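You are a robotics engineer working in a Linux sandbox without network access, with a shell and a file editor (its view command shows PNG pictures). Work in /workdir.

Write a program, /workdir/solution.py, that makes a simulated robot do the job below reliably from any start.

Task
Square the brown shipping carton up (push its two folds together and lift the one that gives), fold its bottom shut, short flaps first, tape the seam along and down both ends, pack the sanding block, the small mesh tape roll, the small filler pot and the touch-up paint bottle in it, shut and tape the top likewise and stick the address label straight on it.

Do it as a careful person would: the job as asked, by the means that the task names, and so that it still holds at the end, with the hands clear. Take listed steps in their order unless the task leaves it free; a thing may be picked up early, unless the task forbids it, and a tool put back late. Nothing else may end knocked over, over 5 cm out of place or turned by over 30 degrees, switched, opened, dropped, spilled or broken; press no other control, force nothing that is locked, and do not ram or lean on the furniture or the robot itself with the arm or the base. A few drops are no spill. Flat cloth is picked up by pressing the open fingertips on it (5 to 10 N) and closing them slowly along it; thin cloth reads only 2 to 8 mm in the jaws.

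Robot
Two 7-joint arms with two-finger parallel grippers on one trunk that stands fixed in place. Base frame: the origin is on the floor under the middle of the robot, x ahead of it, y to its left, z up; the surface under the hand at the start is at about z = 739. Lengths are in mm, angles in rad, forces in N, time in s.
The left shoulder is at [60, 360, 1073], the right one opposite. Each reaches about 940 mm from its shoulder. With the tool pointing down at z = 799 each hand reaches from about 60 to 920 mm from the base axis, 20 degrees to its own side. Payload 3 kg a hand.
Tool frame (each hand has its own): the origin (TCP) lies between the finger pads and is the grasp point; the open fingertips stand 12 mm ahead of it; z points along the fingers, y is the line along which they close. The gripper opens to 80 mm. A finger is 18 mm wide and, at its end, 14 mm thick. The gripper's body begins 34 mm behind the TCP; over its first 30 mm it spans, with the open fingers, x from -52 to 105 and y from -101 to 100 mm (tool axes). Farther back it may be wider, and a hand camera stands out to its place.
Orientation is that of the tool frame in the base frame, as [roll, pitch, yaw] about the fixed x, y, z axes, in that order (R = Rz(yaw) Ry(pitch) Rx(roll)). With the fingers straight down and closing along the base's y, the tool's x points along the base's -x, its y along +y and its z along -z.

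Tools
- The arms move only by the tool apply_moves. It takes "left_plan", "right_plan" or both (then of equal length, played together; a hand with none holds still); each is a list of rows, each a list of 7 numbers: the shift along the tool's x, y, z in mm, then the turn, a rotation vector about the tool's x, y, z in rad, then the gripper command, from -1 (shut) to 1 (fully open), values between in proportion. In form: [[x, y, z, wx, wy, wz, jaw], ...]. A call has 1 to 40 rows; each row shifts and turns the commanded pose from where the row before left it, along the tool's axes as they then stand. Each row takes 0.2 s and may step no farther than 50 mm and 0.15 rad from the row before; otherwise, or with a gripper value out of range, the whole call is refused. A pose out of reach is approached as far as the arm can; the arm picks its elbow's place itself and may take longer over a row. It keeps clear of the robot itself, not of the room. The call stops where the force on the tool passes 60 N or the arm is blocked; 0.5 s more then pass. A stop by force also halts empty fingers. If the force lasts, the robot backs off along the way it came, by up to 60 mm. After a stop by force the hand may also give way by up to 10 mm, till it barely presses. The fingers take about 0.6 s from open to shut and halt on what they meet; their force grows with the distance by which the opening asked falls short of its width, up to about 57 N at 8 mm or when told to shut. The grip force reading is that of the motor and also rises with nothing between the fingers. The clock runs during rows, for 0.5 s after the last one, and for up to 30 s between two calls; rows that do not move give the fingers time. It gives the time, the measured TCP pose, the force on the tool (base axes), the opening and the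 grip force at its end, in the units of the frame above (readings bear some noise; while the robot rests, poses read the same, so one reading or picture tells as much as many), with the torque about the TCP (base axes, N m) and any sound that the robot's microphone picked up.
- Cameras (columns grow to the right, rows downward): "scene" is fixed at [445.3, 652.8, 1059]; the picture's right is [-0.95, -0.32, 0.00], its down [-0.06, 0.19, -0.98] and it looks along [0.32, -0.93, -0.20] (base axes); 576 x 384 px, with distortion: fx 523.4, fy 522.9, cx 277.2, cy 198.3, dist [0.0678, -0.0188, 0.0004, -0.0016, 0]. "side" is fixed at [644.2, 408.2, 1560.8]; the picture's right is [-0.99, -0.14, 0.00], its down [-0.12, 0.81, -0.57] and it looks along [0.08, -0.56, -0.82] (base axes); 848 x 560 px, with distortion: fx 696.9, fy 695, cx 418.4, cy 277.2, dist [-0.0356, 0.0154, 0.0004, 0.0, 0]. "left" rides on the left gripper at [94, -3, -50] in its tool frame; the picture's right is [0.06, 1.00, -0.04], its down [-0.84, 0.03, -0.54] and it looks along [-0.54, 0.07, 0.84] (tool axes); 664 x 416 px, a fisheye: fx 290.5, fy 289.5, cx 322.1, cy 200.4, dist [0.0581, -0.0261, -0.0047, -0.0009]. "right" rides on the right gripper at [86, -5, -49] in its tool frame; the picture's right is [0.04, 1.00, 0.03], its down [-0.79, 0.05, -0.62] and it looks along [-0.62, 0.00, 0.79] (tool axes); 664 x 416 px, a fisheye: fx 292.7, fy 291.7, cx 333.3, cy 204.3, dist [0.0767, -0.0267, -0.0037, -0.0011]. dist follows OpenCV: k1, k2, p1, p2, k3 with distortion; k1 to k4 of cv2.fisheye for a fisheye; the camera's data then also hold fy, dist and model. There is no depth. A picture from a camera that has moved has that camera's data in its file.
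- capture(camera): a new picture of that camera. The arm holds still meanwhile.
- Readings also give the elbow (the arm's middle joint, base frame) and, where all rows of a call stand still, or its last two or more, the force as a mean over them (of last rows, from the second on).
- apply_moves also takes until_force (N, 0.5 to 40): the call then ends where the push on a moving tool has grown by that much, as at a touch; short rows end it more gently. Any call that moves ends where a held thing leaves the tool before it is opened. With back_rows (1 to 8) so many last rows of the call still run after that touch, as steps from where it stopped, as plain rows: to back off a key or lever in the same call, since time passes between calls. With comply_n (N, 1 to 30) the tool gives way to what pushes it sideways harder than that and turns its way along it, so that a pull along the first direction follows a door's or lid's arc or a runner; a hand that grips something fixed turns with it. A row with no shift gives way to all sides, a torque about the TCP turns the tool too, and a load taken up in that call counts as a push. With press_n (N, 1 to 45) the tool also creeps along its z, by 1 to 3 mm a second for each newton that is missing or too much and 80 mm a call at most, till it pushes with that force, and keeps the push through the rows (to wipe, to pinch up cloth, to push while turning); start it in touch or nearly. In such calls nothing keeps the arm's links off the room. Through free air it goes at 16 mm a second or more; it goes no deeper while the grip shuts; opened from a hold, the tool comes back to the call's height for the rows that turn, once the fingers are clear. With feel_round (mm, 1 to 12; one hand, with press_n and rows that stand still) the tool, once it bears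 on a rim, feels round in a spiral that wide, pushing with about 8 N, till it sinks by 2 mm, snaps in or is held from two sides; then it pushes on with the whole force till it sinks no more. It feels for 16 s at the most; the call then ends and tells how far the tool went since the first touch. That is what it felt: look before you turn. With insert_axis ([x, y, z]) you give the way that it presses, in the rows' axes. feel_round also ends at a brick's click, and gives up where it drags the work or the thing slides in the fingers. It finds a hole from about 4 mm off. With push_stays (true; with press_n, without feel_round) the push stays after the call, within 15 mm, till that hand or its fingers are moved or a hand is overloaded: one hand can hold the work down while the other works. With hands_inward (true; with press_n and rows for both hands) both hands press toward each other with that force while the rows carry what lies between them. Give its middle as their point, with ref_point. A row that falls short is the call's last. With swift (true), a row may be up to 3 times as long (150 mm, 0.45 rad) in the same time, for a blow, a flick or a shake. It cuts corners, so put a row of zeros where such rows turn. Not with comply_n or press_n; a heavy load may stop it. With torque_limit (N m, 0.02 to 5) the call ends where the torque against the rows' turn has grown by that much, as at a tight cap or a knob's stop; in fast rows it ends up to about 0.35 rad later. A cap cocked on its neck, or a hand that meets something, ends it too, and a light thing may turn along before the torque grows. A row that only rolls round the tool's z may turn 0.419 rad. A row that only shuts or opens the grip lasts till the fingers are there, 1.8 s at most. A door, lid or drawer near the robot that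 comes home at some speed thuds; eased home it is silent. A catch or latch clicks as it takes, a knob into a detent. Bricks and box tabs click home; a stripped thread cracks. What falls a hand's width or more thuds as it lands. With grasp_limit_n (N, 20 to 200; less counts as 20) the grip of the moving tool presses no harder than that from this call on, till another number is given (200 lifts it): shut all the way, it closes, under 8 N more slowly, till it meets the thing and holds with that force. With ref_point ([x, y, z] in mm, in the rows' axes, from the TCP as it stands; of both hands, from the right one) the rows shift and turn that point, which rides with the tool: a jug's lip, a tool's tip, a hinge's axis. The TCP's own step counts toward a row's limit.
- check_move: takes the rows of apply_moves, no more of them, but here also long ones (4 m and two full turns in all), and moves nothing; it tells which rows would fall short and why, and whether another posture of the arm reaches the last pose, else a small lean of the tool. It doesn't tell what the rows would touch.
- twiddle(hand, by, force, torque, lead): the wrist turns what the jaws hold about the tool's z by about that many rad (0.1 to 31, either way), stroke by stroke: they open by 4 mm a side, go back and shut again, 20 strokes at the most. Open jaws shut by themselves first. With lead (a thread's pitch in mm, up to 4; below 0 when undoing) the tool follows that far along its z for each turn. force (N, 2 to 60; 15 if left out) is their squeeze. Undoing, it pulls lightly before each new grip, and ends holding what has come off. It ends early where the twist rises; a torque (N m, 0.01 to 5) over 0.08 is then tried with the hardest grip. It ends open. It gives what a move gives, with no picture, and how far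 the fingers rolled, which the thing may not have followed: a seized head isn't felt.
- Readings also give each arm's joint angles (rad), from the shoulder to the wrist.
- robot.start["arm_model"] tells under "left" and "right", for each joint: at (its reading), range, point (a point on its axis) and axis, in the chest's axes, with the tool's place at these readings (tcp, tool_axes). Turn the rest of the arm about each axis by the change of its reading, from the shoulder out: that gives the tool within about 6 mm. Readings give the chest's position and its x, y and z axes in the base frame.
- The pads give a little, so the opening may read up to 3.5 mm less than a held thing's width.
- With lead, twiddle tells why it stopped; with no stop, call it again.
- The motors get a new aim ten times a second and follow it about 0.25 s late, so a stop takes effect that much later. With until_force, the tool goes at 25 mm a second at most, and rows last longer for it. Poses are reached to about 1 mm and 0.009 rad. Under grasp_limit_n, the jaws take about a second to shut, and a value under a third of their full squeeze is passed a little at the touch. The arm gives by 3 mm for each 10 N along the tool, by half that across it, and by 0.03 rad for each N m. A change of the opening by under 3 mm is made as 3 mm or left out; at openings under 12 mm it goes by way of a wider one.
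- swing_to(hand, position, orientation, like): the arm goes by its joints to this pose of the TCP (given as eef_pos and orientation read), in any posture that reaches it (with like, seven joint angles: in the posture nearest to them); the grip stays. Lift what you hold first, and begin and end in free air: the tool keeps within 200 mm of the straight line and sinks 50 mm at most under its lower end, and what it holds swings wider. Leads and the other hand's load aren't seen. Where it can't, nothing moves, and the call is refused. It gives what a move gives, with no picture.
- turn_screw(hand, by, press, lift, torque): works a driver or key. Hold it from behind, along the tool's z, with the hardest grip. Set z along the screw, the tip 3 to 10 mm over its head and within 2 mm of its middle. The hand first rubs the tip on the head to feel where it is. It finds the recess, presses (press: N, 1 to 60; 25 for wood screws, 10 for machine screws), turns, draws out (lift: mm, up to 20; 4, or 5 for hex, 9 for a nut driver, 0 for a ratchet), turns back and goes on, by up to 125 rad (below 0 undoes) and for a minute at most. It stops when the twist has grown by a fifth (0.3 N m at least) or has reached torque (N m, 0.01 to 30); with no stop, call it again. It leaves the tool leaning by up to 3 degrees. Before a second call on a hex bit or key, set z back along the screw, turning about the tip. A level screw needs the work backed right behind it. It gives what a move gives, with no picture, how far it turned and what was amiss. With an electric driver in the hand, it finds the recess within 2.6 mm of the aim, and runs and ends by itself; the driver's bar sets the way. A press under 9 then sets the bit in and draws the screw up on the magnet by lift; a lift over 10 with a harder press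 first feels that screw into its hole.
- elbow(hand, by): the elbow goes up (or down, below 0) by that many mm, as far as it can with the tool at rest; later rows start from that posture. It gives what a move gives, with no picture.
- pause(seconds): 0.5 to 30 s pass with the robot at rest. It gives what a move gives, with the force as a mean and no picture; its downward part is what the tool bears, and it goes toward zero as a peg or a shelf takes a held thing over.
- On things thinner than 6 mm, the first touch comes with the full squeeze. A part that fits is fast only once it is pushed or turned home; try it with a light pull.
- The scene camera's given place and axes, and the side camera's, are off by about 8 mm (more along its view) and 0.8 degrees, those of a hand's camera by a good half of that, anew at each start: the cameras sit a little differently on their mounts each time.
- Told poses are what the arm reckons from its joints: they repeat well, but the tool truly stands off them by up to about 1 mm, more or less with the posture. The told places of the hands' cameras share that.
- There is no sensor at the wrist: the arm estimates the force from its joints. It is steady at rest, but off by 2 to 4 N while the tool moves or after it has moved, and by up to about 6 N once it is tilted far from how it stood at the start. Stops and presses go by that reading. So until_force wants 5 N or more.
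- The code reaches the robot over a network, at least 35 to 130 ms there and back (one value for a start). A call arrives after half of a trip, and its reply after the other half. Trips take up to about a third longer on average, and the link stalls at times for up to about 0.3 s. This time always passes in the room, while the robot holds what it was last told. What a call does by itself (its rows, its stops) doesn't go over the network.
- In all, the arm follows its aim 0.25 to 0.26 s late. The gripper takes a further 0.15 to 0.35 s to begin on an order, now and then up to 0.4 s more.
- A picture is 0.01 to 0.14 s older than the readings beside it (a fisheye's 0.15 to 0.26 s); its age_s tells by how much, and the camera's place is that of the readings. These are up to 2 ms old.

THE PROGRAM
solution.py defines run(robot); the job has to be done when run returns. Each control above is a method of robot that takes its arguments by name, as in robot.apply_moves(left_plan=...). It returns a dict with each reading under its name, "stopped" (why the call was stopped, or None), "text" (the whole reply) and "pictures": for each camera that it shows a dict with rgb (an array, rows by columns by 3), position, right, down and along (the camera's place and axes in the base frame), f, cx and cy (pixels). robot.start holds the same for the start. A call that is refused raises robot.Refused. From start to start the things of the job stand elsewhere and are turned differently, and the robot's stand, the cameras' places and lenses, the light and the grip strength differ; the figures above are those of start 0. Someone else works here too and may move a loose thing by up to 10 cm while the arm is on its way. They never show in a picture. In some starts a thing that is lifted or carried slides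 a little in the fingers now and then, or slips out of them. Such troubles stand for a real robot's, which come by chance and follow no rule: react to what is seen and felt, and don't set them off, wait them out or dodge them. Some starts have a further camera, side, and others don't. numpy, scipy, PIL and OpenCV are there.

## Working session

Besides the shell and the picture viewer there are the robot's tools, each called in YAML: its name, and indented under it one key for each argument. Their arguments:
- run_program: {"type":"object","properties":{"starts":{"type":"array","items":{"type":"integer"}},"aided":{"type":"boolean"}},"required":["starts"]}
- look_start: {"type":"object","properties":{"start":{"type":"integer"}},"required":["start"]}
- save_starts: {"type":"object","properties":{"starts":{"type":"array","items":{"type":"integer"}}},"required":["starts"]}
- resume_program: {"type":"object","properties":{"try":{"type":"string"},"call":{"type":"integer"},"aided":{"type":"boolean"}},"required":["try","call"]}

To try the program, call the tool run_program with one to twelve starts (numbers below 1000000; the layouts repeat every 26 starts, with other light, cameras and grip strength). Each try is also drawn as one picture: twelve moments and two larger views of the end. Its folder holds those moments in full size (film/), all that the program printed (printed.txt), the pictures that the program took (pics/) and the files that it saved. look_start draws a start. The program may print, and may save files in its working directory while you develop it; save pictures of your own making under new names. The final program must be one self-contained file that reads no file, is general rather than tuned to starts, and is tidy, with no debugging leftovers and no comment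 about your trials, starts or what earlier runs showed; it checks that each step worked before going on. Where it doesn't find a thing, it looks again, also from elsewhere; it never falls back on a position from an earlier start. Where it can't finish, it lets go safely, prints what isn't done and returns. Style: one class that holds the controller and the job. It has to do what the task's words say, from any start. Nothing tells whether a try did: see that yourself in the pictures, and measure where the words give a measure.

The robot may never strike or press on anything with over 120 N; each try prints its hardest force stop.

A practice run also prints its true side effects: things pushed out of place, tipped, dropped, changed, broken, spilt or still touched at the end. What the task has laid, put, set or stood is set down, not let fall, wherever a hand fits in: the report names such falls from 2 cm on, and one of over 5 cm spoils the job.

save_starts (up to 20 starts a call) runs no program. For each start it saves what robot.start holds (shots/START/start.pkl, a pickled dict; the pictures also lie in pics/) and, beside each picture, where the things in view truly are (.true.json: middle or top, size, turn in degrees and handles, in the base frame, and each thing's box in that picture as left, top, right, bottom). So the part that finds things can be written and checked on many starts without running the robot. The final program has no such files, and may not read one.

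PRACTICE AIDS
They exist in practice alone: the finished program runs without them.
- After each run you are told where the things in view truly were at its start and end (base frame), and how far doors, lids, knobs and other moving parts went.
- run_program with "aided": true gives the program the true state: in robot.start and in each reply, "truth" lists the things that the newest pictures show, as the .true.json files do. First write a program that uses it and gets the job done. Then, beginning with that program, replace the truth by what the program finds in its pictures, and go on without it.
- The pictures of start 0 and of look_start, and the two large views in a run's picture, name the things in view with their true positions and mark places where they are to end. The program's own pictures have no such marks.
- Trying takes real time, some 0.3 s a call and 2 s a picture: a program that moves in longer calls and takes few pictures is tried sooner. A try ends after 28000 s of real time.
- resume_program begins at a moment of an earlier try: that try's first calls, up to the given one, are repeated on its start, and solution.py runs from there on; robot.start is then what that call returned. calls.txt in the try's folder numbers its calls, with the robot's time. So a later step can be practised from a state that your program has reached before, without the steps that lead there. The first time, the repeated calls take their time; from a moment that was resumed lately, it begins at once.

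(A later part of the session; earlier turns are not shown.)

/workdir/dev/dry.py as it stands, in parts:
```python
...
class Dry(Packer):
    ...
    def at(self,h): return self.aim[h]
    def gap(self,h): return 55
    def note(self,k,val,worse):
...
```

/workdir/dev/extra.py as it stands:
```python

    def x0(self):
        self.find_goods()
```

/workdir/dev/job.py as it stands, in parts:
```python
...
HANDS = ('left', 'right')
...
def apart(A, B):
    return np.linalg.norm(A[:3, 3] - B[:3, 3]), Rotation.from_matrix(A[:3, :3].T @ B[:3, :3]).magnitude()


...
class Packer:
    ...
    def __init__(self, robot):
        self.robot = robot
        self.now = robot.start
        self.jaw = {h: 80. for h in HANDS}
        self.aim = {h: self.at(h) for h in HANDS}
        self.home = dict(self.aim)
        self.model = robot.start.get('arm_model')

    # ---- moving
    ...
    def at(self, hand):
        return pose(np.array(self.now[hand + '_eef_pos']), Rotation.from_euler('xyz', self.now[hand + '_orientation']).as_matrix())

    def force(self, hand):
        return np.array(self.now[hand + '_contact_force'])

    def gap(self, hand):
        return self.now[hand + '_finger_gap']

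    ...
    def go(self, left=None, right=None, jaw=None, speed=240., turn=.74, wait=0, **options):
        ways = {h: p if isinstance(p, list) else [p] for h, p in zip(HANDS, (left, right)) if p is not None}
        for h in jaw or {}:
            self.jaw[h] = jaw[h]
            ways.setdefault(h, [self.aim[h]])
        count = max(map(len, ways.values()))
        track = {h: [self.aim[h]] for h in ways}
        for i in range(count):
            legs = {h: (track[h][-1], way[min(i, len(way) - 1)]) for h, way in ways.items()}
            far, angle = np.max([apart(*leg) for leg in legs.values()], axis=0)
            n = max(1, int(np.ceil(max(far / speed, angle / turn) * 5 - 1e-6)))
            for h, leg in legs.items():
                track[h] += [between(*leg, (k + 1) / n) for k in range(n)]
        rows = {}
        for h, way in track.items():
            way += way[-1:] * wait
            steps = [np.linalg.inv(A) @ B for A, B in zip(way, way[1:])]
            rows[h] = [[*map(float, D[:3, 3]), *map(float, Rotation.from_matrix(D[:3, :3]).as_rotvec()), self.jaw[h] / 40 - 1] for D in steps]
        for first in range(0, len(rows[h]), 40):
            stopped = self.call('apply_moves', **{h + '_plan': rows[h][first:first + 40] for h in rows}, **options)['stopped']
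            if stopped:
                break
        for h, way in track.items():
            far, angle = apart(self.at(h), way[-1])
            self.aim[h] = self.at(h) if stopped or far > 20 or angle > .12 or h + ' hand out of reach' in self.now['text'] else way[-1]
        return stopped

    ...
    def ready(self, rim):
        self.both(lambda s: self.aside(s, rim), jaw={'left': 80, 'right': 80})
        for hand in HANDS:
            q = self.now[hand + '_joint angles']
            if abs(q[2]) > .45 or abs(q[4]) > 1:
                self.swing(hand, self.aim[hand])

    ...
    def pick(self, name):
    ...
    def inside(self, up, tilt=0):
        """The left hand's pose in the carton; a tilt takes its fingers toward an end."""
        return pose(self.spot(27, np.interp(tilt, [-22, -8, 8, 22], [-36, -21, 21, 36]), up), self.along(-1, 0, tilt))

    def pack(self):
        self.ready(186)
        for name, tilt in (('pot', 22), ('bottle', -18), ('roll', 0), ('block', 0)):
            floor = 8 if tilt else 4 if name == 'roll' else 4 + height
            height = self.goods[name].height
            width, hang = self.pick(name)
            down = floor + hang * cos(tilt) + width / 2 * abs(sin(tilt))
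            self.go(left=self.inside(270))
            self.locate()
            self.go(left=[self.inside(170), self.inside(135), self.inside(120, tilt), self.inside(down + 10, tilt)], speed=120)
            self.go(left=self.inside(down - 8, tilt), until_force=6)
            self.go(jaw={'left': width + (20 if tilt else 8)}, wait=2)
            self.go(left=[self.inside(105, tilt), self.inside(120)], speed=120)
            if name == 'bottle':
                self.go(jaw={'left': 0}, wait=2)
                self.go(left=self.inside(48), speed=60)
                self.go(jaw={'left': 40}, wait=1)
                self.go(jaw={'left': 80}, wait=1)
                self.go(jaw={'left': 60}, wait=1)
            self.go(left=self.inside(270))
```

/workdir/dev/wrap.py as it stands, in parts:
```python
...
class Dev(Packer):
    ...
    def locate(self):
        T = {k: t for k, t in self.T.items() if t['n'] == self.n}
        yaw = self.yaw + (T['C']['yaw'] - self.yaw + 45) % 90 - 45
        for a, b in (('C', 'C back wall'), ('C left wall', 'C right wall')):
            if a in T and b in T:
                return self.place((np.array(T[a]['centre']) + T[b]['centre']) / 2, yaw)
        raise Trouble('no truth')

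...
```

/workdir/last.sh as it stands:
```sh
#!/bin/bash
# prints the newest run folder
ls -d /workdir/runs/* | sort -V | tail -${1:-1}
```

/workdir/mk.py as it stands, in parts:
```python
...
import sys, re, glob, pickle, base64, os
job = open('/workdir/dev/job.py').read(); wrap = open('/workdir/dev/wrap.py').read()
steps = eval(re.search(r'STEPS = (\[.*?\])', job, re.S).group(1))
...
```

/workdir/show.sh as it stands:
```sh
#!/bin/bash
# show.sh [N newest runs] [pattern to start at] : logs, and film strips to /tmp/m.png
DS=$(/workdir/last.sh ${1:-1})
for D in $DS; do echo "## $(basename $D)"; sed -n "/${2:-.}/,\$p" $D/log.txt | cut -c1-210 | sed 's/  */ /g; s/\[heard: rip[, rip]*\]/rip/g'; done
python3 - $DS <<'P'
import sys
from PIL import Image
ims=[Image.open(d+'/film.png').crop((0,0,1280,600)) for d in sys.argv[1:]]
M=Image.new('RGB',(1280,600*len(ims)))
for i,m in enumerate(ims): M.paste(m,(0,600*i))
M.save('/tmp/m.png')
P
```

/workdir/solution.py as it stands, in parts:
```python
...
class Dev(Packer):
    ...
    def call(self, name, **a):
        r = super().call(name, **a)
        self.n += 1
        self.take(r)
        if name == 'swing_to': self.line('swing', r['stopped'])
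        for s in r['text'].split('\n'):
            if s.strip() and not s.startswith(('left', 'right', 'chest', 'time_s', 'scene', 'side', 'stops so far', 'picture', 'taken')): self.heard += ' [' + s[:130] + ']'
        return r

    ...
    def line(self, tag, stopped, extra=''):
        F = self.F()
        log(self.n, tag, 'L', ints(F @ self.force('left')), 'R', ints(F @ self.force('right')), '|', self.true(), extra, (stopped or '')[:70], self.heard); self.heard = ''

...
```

```bash
cd /workdir && sed -i "s/'picture', 'taken'))/'picture', 'taken', 'stopped in'))/; s/(stopped or '')\[:70\]/(stopped or '')[15:75]/" dev/wrap.py; ./show.sh 1 | sed 's/ R [-0-9,]* / /; s/ th88//' | cut -c1-110
```

```text
## 047_start11
== x0 t=194
== pack t=194
85 ready:261 L 0,1,0 | c=-3,2,52 y-2 b:90,90,90,90 
86 pick:425 L 1,0,0 | c=-3,2,52 y-2 
87 pick:426 L -1,0,1 | c=-3,2,52 y-2 
88 pick:427 L -1,0,1 | c=-3,2,52 y-2 pot -292,48,32 t0 
89 pick:428 L 0,-1,-1 | c=-3,2,52 y-2 pot -292,48,102 t0 
90 pick:429 L 0,0,-2 | c=-3,2,52 y-2 pot -294,27,250 t0 
91 pack:444 L 1,1,-1 | c=-3,2,52 y-2 pot 27,2,250 t0 
92 pack:446 L 0,0,-2 | c=0,0,52 y0 pot 27,48,60 t22 stopped in row 13 (left hand): the arm was blocked (forear
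93 pack:447 L 0,0,-2 | c=2,2,58 y-2 pot 35,54,70 t25 stopped in row 1 (left hand): the arm was blocked (forear
94 pack:448 L -1,1,0 | c=3,4,52 y-2 pot 35,55,34 t0 [the left forearm leant on something, up to 14 N] [hardest
95 pack:449 L 0,0,0 | c=2,4,52 y-2 [the left forearm leant on something, up to 7 N] [hardest press of base, tr
96 pack:456 L 2,0,-1 | c=2,4,52 y-2 [hardest press of base, trunk or arm so far: 68 N]
97 pick:425 L 0,0,0 | w=-85,3,52 y-2 [hardest press of base, trunk or arm so far: 68 N]
98 pick:426 L 0,1,2 | w=-85,3,52 y-2 [hardest press of base, trunk or arm so far: 68 N]
99 pick:427 L 0,1,1 | w=-85,3,52 y-2 [hardest press of base, trunk or arm so far: 68 N]
100 pick:428 L 1,0,0 | c=2,4,52 y-2 bottle -184,149,38 t0 MISS left 0,-2,-13 0.01 q [ 0.3 1.1 0.3 1. -0.4 0.8 
 left joints allow a turn about the tool's z of: [2.618, -3.491] hardest press of base, trunk or arm so far: 6
TROUBLE strict
```

```bash
cd /workdir && python3 - <<'E'
s=open('dev/job.py').read()
a=s.index("    def pack(self")
s=s[:a]+'''    def pack(self):
        self.ready(186)
        for name, tilt in (('pot', 8), ('bottle', -12), ('roll', 0), ('block', 0)):
            floor = 7 if tilt else 4 if name == 'roll' else 4 + height
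            height = self.goods[name].height
            width, hang = self.pick(name)
            self.go(left=self.inside(270))
            self.locate()
            self.go(left=[self.inside(135), self.inside(120, tilt), self.inside(floor + hang + 12, tilt)], speed=120)
            self.go(left=self.inside(floor + hang - 6, tilt), until_force=6)
            self.go(jaw={'left': width + 8}, wait=2)
            self.go(left=self.inside(100, tilt), speed=120)
            if tilt:
                behind, ahead, spread = (-14, 5, 2 * (86 - width)) if tilt > 0 else (9, 0, 80)
                self.go(left=self.inside(100, behind), jaw={'left': 0}, wait=3)
                self.go(left=[self.inside(58, behind), self.inside(55, ahead)], speed=50, turn=.25)
                self.go(jaw={'left': spread}, wait=1)
                self.go(jaw={'left': 40}, wait=1)
            self.go(left=[self.inside(110), self.inside(270)])
'''
s=s.replace('''            far, angle = apart(self.at(h), way[-1])
            self.aim[h] = self.at(h) if stopped or far > 20 or angle > .12 or h + ' hand out of reach' in self.now['text'] else way[-1]
''','''            load = np.linalg.norm(self.force(h))
            cut_short = bool(stopped) or h + ' hand out of reach' in self.now['text'] or apart(self.at(h), way[-1])[0] > 5 + load
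            self.aim[h] = self.at(h) if cut_short or self.unsure[h] and load < 4 else way[-1]
            self.unsure[h] = cut_short or self.unsure[h] and (load >= 4 or apart(way[0], way[-1])[0] < 15)
''').replace("        self.home = dict(self.aim)\n","        self.home = dict(self.aim)\n        self.unsure = {h: False for h in HANDS}\n")
open('dev/job.py','w').write(s)
s=open('dev/dry.py').read()
s=s.replace("    def gap(self,h)","    unsure={'left':0,'right':0}\n    def force(self,h): return np.zeros(3)\n    def gap(self,h)")
open('dev/dry.py','w').write(s)
E
sed -i "s/'taken', 'stopped in'))/'taken', 'stopped in', 'hardest'))/" dev/wrap.py
PRE=x0 ./mk.py 39 pack return_again
```

```text
resume 039_start11 call 84
```

resume_program:
  try: "039_start11"
  call: 84
  aided: true

```text
start 11: the program ran to its end; ended at 381 s after 87 calls; force stops 0; side effects: none; picture: runs/048_start11/film.png
truly, at the start (base frame, mm): brown shipping carton middle [745.0, -183.0, 748.0], turned -131.0 degrees; sanding block middle [701.0, 80.0, 764.0], turned 71.0 degrees; brown shipping carton inside top [711.0, -154.0, 835.0], turned -131.0 degrees; small mesh tape roll middle [849.0, 84.0, 775.0], turned 29.0 degrees; small filler pot middle [739.0, 137.0, 778.0], turned -75.0 degrees; touch-up paint bottle middle [822.0, 8.0, 785.0], turned 43.0 degrees; address label middle [867.0, -390.0, 821.0], turned -104.0 degrees; brown shipping carton back bottom flap middle [563.0, -250.0, 758.0], turned to 0.0 degrees (shut 90.0, open 0.0); brown shipping carton right bottom flap middle [542.0, -279.0, 751.0], turned to -0.0 degrees (shut 90.0, open 0.0); brown shipping carton back wall middle [633.0, -311.0, 758.0], turned to 178.0 degrees (shut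 90.0, open 0.0); touch-up goods board middle [777.0, 78.0, 752.0], turned -122.0 degrees; brown shipping carton front bottom flap middle [674.0, -121.0, 748.0], turned to 0.0 degrees (shut 90.0, open 0.0); brown shipping carton back top flap middle [704.0, -373.0, 758.0], turned to 0.0 degrees (shut 90.0, open 0.0); brown shipping carton left bottom flap middle [700.0, -97.0, 755.0], turned to 0.0 degrees (shut 90.0, open 0.0); brown shipping carton left wall middle [768.0, -157.0, 755.0], turned to 2.0 degrees (shut 90.0, open 0.0)
truly, at the end (base frame, mm): brown shipping carton middle [663.0, -51.0, 799.0], turned -12.0 degrees; small mesh tape roll middle [639.0, -159.0, 772.0], turned 33.0 degrees; touch-up paint bottle middle [561.0, -142.0, 787.0], turned 44.0 degrees; address label middle [867.0, -390.0, 821.0], turned -104.0 degrees; brown shipping carton front top flap middle [654.0, -93.0, 849.0], turned to 90.2 degrees (shut 90.0, open 0.0); touch-up goods board middle [779.0, 80.0, 752.0], turned -121.0 degrees; red tape gun middle [636.0, -578.0, 775.0], turned -32.0 degrees; brown shipping carton left top flap middle [572.0, -118.0, 846.0], turned to 89.9 degrees (shut 90.0, open 0.0); brown shipping carton right top flap middle [725.0, -154.0, 846.0], turned to 89.9 degrees (shut 90.0, open 0.0); brown shipping carton back top flap middle [642.0, -179.0, 849.0], turned to 90.2 degrees (shut 90.0, open 0.0); brown shipping carton front bottom flap middle [654.0, -93.0, 748.0], turned to 90.0 degrees (shut 90.0, open 0.0); brown shipping carton right wall middle [767.0, -162.0, 799.0], turned to 87.7 degrees (shut 90.0, open 0.0); brown shipping carton left wall middle [529.0, -111.0, 799.0], turned to 87.7 degrees (shut 90.0, open 0.0); brown shipping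 carton left bottom flap middle [572.0, -118.0, 752.0], turned to 89.7 degrees (shut 90.0, open 0.0); brown shipping carton right bottom flap middle [725.0, -154.0, 752.0], turned to 89.7 degrees (shut 90.0, open 0.0); brown shipping carton back bottom flap middle [642.0, -179.0, 748.0], turned to 90.0 degrees (shut 90.0, open 0.0)
truly, parts that move: brown shipping carton back bottom flap turns from 90 (shut) to 0 (open) degrees: 0 at the start, 0 to 90 on the way, 90 at the end; brown shipping carton right bottom flap turns from 90 (shut) to 0 (open) degrees: -0 at the start, -0 to 89.7 on the way, 89.7 at the end; brown shipping carton back wall turns from 90 (shut) to 0 (open) degrees: 178 at the start, 92.2 to 178 on the way, 92.2 at the end; brown shipping carton front bottom flap turns from 90 (shut) to 0 (open) degrees: 0 at the start, 0 to 90 on the way, 90 at the end; brown shipping carton back top flap turns from 90 (shut) to 0 (open) degrees: 0 at the start, 0 to 90.2 on the way, 90.2 at the end; brown shipping carton left bottom flap turns from 90 (shut) to 0 (open) degrees: 0 at the start, 0 to 89.7 on the way, 89.7 at the end; brown shipping carton left wall turns from 90 (shut) to 0 (open) degrees: 2 at the start, 2 to 87.8 on the way, 87.7 at the end; brown shipping carton front top flap turns from 90 (shut) to 0 (open) degrees: 1.2 at the start, 0.5 to 90.2 on the way, 90.2 at the end
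```

```bash
cd /workdir && ./show.sh 1 | sed 's/ th88//' | grep -v 'pick:.*y-*[0-9]* *$' | cut -c1-140
```

```text
## 048_start11
== x0 t=194
== pack t=194
85 ready:264 L 0,1,1 R -2,-1,-1 | c=-3,2,52 y-2 b:90,90,90,90 
88 pick:430 L 0,1,3 R 0,-1,-2 | c=-3,2,52 y-2 pot -292,48,32 t0 
89 pick:431 L 0,1,-1 R 0,-1,-2 | c=-3,2,52 y-2 pot -291,52,96 t11 
90 pick:432 L 1,1,-1 R 0,-1,-2 | c=-3,2,52 y-2 pot -294,31,244 t10 
91 pack:446 L 1,0,-1 R 1,-2,-2 | c=-3,2,52 y-2 pot 28,6,244 t11 
92 pack:448 L 1,0,-1 R 0,-1,-3 | c=0,0,52 y0 pot 29,32,40 t19 
93 pack:449 L 0,1,0 R 0,-1,-3 | c=0,0,52 y0 pot 29,32,36 t18 1 (left hand): the force on the tool changed by as much as w 
94 pack:450 L 0,1,0 R 0,-2,-3 | c=0,0,52 y0 pot 29,31,32 t7 
95 pack:451 L 0,1,0 R 0,-1,-3 | c=0,0,52 y0 
96 pack:454 L 0,0,2 R 1,-1,-3 | c=0,0,52 y0 
97 pack:455 L 1,-1,0 R 0,-2,-3 | c=0,0,52 y0 pot 29,55,34 t0 
98 pack:456 L 1,-1,0 R 0,-2,-3 | c=0,0,52 y0 pot 28,89,34 t0 
99 pack:457 L 1,-1,0 R 0,-2,-3 | c=0,0,52 y0 
100 pack:458 L -1,-2,1 R 0,-2,-3 | c=0,0,52 y0 
104 pick:431 L 1,1,-2 R 0,-1,-2 | c=0,0,52 y0 bottle -184,145,108 t0 
105 pick:432 L -1,1,-4 R 0,0,-3 | c=0,0,52 y0 bottle -189,126,242 t0 
106 pack:446 L 1,1,-1 R -1,-1,-3 | c=0,0,52 y0 bottle 25,-7,244 t17 
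107 pack:448 L 0,2,-1 R -1,-1,-2 | c=0,0,52 y0 bottle 26,-36,56 t29 
108 pack:449 L 1,0,1 R 0,-1,-2 | c=0,0,52 y0 bottle 26,-36,46 t29 1 (left hand): the force on the tool changed by as much as w 
109 pack:450 L 1,0,2 R 0,-1,-2 | c=0,0,52 y0 bottle 22,-38,46 t26 
110 pack:451 L 1,2,0 R 0,-1,-2 | c=0,0,52 y0 bottle 23,-57,40 t0 
111 pack:454 L 1,1,1 R 0,-1,-2 | c=0,0,52 y0 
112 pack:455 L 0,0,-1 R 0,-1,-2 | c=0,0,52 y0 
113 pack:456 L -1,1,1 R 0,-1,-2 | c=0,0,52 y0 bottle 23,-84,40 t0 
114 pack:457 L -1,1,0 R 0,-2,-2 | c=0,0,52 y0 
115 pack:458 L 1,0,0 R 0,-1,-2 | c=0,0,52 y0 
116 pick:428 L 0,0,1 R 0,-2,-2 | c=0,0,52 y0 {'name': 'carton leaflet', 'centre': [1119.0, -127.0, 879.0], 'size': [420.0, 193.0, 265.0], 'y
117 pick:429 L 1,1,1 R 1,-2,-2 | c=0,0,52 y0 {'name': 'carton leaflet', 'centre': [1119.0, -127.0, 879.0], 'size': [420.0, 193.0, 265.0], 'y
118 pick:430 L -1,0,0 R 1,-2,-2 | c=0,0,52 y0 roll -264,159,28 t0 {'name': 'carton leaflet', 'centre': [1119.0, -127.0, 879.0], 'size': [420
119 pick:431 L 1,0,0 R 0,-2,-2 | c=0,0,52 y0 roll -264,159,98 t0 {'name': 'carton leaflet', 'centre': [1119.0, -127.0, 879.0], 'size': [420.
120 pick:432 L 0,0,1 R 0,-2,-2 | c=0,0,52 y0 roll -267,139,250 t0 
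121 pack:446 L 0,1,-1 R -1,-1,-1 | c=0,0,52 y0 roll 25,-2,250 t13 
122 pack:448 L -1,1,1 R -1,-1,-1 | c=0,0,52 y0 roll 26,-2,38 t13 
123 pack:449 L -1,0,0 R -1,-1,-1 | c=0,0,52 y0 roll 26,-2,32 t13 1 (left hand): the force on the tool changed by as much as w 
124 pack:450 L 0,1,0 R -1,-1,-1 | c=0,0,52 y0 roll 24,-4,26 t0 
125 pack:451 L 1,2,0 R -1,-1,-1 | c=0,0,52 y0 
126 pack:458 L 0,1,0 R -1,0,-2 | c=0,0,52 y0 
130 pick:431 L 1,1,-1 R -1,0,-2 | c=0,0,52 y0 block -227,10,86 t0 
131 pick:432 L 0,1,-1 R -2,1,-2 | c=0,0,52 y0 block -230,-10,262 t0 
132 pack:446 L 0,0,-1 R -1,-1,-2 | c=0,0,52 y0 block 27,0,262 t0 
133 pack:448 L 1,0,0 R -1,-1,-2 | c=0,0,52 y0 block 26,1,72 t0 
134 pack:449 L 2,2,4 R -1,-1,-2 | c=0,0,52 y0 block 26,1,60 t0 1 (left hand): the force on the tool changed by as much as w 
135 pack:450 L 0,0,0 R -1,-1,-2 | c=0,0,52 y0 
136 pack:451 L 1,-1,0 R -1,-1,-2 | c=0,0,52 y0 
137 pack:458 L 1,1,0 R -1,-1,-2 | c=0,0,52 y0 
== short_top t=297
138 ready:264 L 1,1,0 R 0,0,-1 | c=0,0,52 y0 
139 fold_short:293 L 0,1,0 R -1,0,-2 | c=0,0,52 y0 
140 fold_short:294 L -2,-3,0 R 3,2,-1 | c=0,0,52 y-1 t:42,40,1,1 bottle 22,-84,40 t0 
141 fold_short:295 L -1,-2,7 R 3,2,0 | c=0,0,52 y-1 t:89,40,0,1 
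142 fold_short:296 L -1,-2,5 R 3,-1,2 | c=-1,1,52 y-1 t:91,90,0,0 
143 fold_short:297 L 0,0,0 R 2,0,2 | c=-2,0,52 y-1 
== long_top t=313
144 fold_long:307 L 1,1,1 R -1,0,4 | c=0,0,52 y0 
145 fold_long:308 L 1,1,6 R 3,-1,4 | c=1,-1,52 y0 t:90,90,90,0 bottle 26,-85,40 t0 
146 fold_long:309 L 1,-1,8 R -1,0,-1 | c=1,-1,52 y0 
147 fold_long:310 L -2,-1,7 R -2,0,4 | c=0,-1,52 y0 t:90,90,90,90 pot 27,88,34 t0 
148 fold_long:311 L 2,2,2 R 1,-1,-1 | c=0,-1,52 y0 t:89,89,51,44 
== fetch_again t=324
149 fetch_gun:328 L 1,1,2 R 0,0,-3 | c=0,-1,52 y0 
150 fetch_gun:329 L 0,1,1 R -1,0,0 | c=0,-1,52 y0 
151 fetch_gun:330 L 1,1,1 R -1,1,-1 | c=0,-1,52 y0 gun -42,18,1 roller 525,206,30 
152 fetch_gun:331 L 1,1,1 R -1,-1,-5 | c=0,-1,52 y0 gun -42,17,1 roller 525,205,59 
153 fetch_gun:332 L 1,2,2 R -1,-1,-6 | c=0,-1,52 y0 gun -42,18,1 roller 525,207,280 
== shut_top t=336
154 shut:338 L 1,0,0 R -2,-1,-5 | c=0,0,52 y0 gun -41,18,1 roller 525,207,280 
155 shut:339 L 1,1,1 R -1,-1,-5 | c=0,0,52 y0 t:89,89,51,48 gun -42,17,0 roller 525,207,280 
156 shut:340 L -1,-2,8 R -1,-1,-5 | c=0,0,52 y0 t:89,89,66,67 gun -42,17,0 roller 525,207,280 
157 shut:341 L -1,1,11 R -1,-1,-5 | c=0,0,52 y0 t:90,90,90,90 gun -42,18,0 roller 525,207,280 
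== tape_top t=343
158 tape:347 L -2,0,11 R -2,1,-4 | c=0,0,52 y0 gun -41,18,1 roller 1,152,51 
159 tape:350 L -1,0,10 R 0,4,2 | c=0,-1,52 y0 gun -41,17,1 roller 2,80,115 [heard: rip, snap, rip, rip]
160 tape:351 L 1,-1,2 R 0,4,4 | c=0,-1,52 y0 gun -41,17,1 roller 2,80,115 
161 tape:352 L 1,1,0 R -1,0,2 | c=0,-1,52 y0 gun -41,18,1 roller 2,-68,115 rip
162 tape:353 L 1,1,1 R -1,-1,1 | c=0,-1,52 y0 gun -41,18,1 roller 2,-68,115 
163 tape:354 L -2,-5,15 R -1,0,0 | c=0,-1,52 y0 gun -41,18,2 roller 3,-68,115 
164 tape:356 L 2,4,12 R -1,-5,-2 | c=-1,3,52 y1 gun -41,17,1 roller 2,-132,47 pot 26,92,34 t0 bottle 24,-81,40 t0 roll 23,-2,26 t0 block 25,
165 tape:358 L 2,5,11 R 1,-5,-1 | c=-1,3,52 y1 gun -41,17,1 roller 2,-134,49 [heard: snap]
166 tape:361 L 1,3,11 R -1,1,-3 | c=-1,2,52 y1 gun -42,17,2 roller 3,-161,62 
167 tape:362 L 1,-1,0 R 1,1,-3 | c=0,2,52 y1 gun -42,17,2 roller 251,0,203 
== return_again t=372
168 return_gun:365 L 1,2,1 R -1,-1,-4 | c=0,2,52 y1 gun -42,18,1 roller 526,206,55 
169 return_gun:366 L 0,2,0 R 0,1,-2 | c=0,2,52 y1 gun -42,17,1 roller 527,208,30 
170 return_gun:367 L 0,2,0 R 1,0,-1 | c=0,2,52 y1 
171 return_gun:368 L 1,1,1 R 0,-1,-2 | c=0,2,52 y1 
```

```bash
cd /workdir && ls
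```

```text
dev
last.sh
mk.py
montage.py
pics
pics.sh
runs
shots
show.sh
solution.py
start0
```

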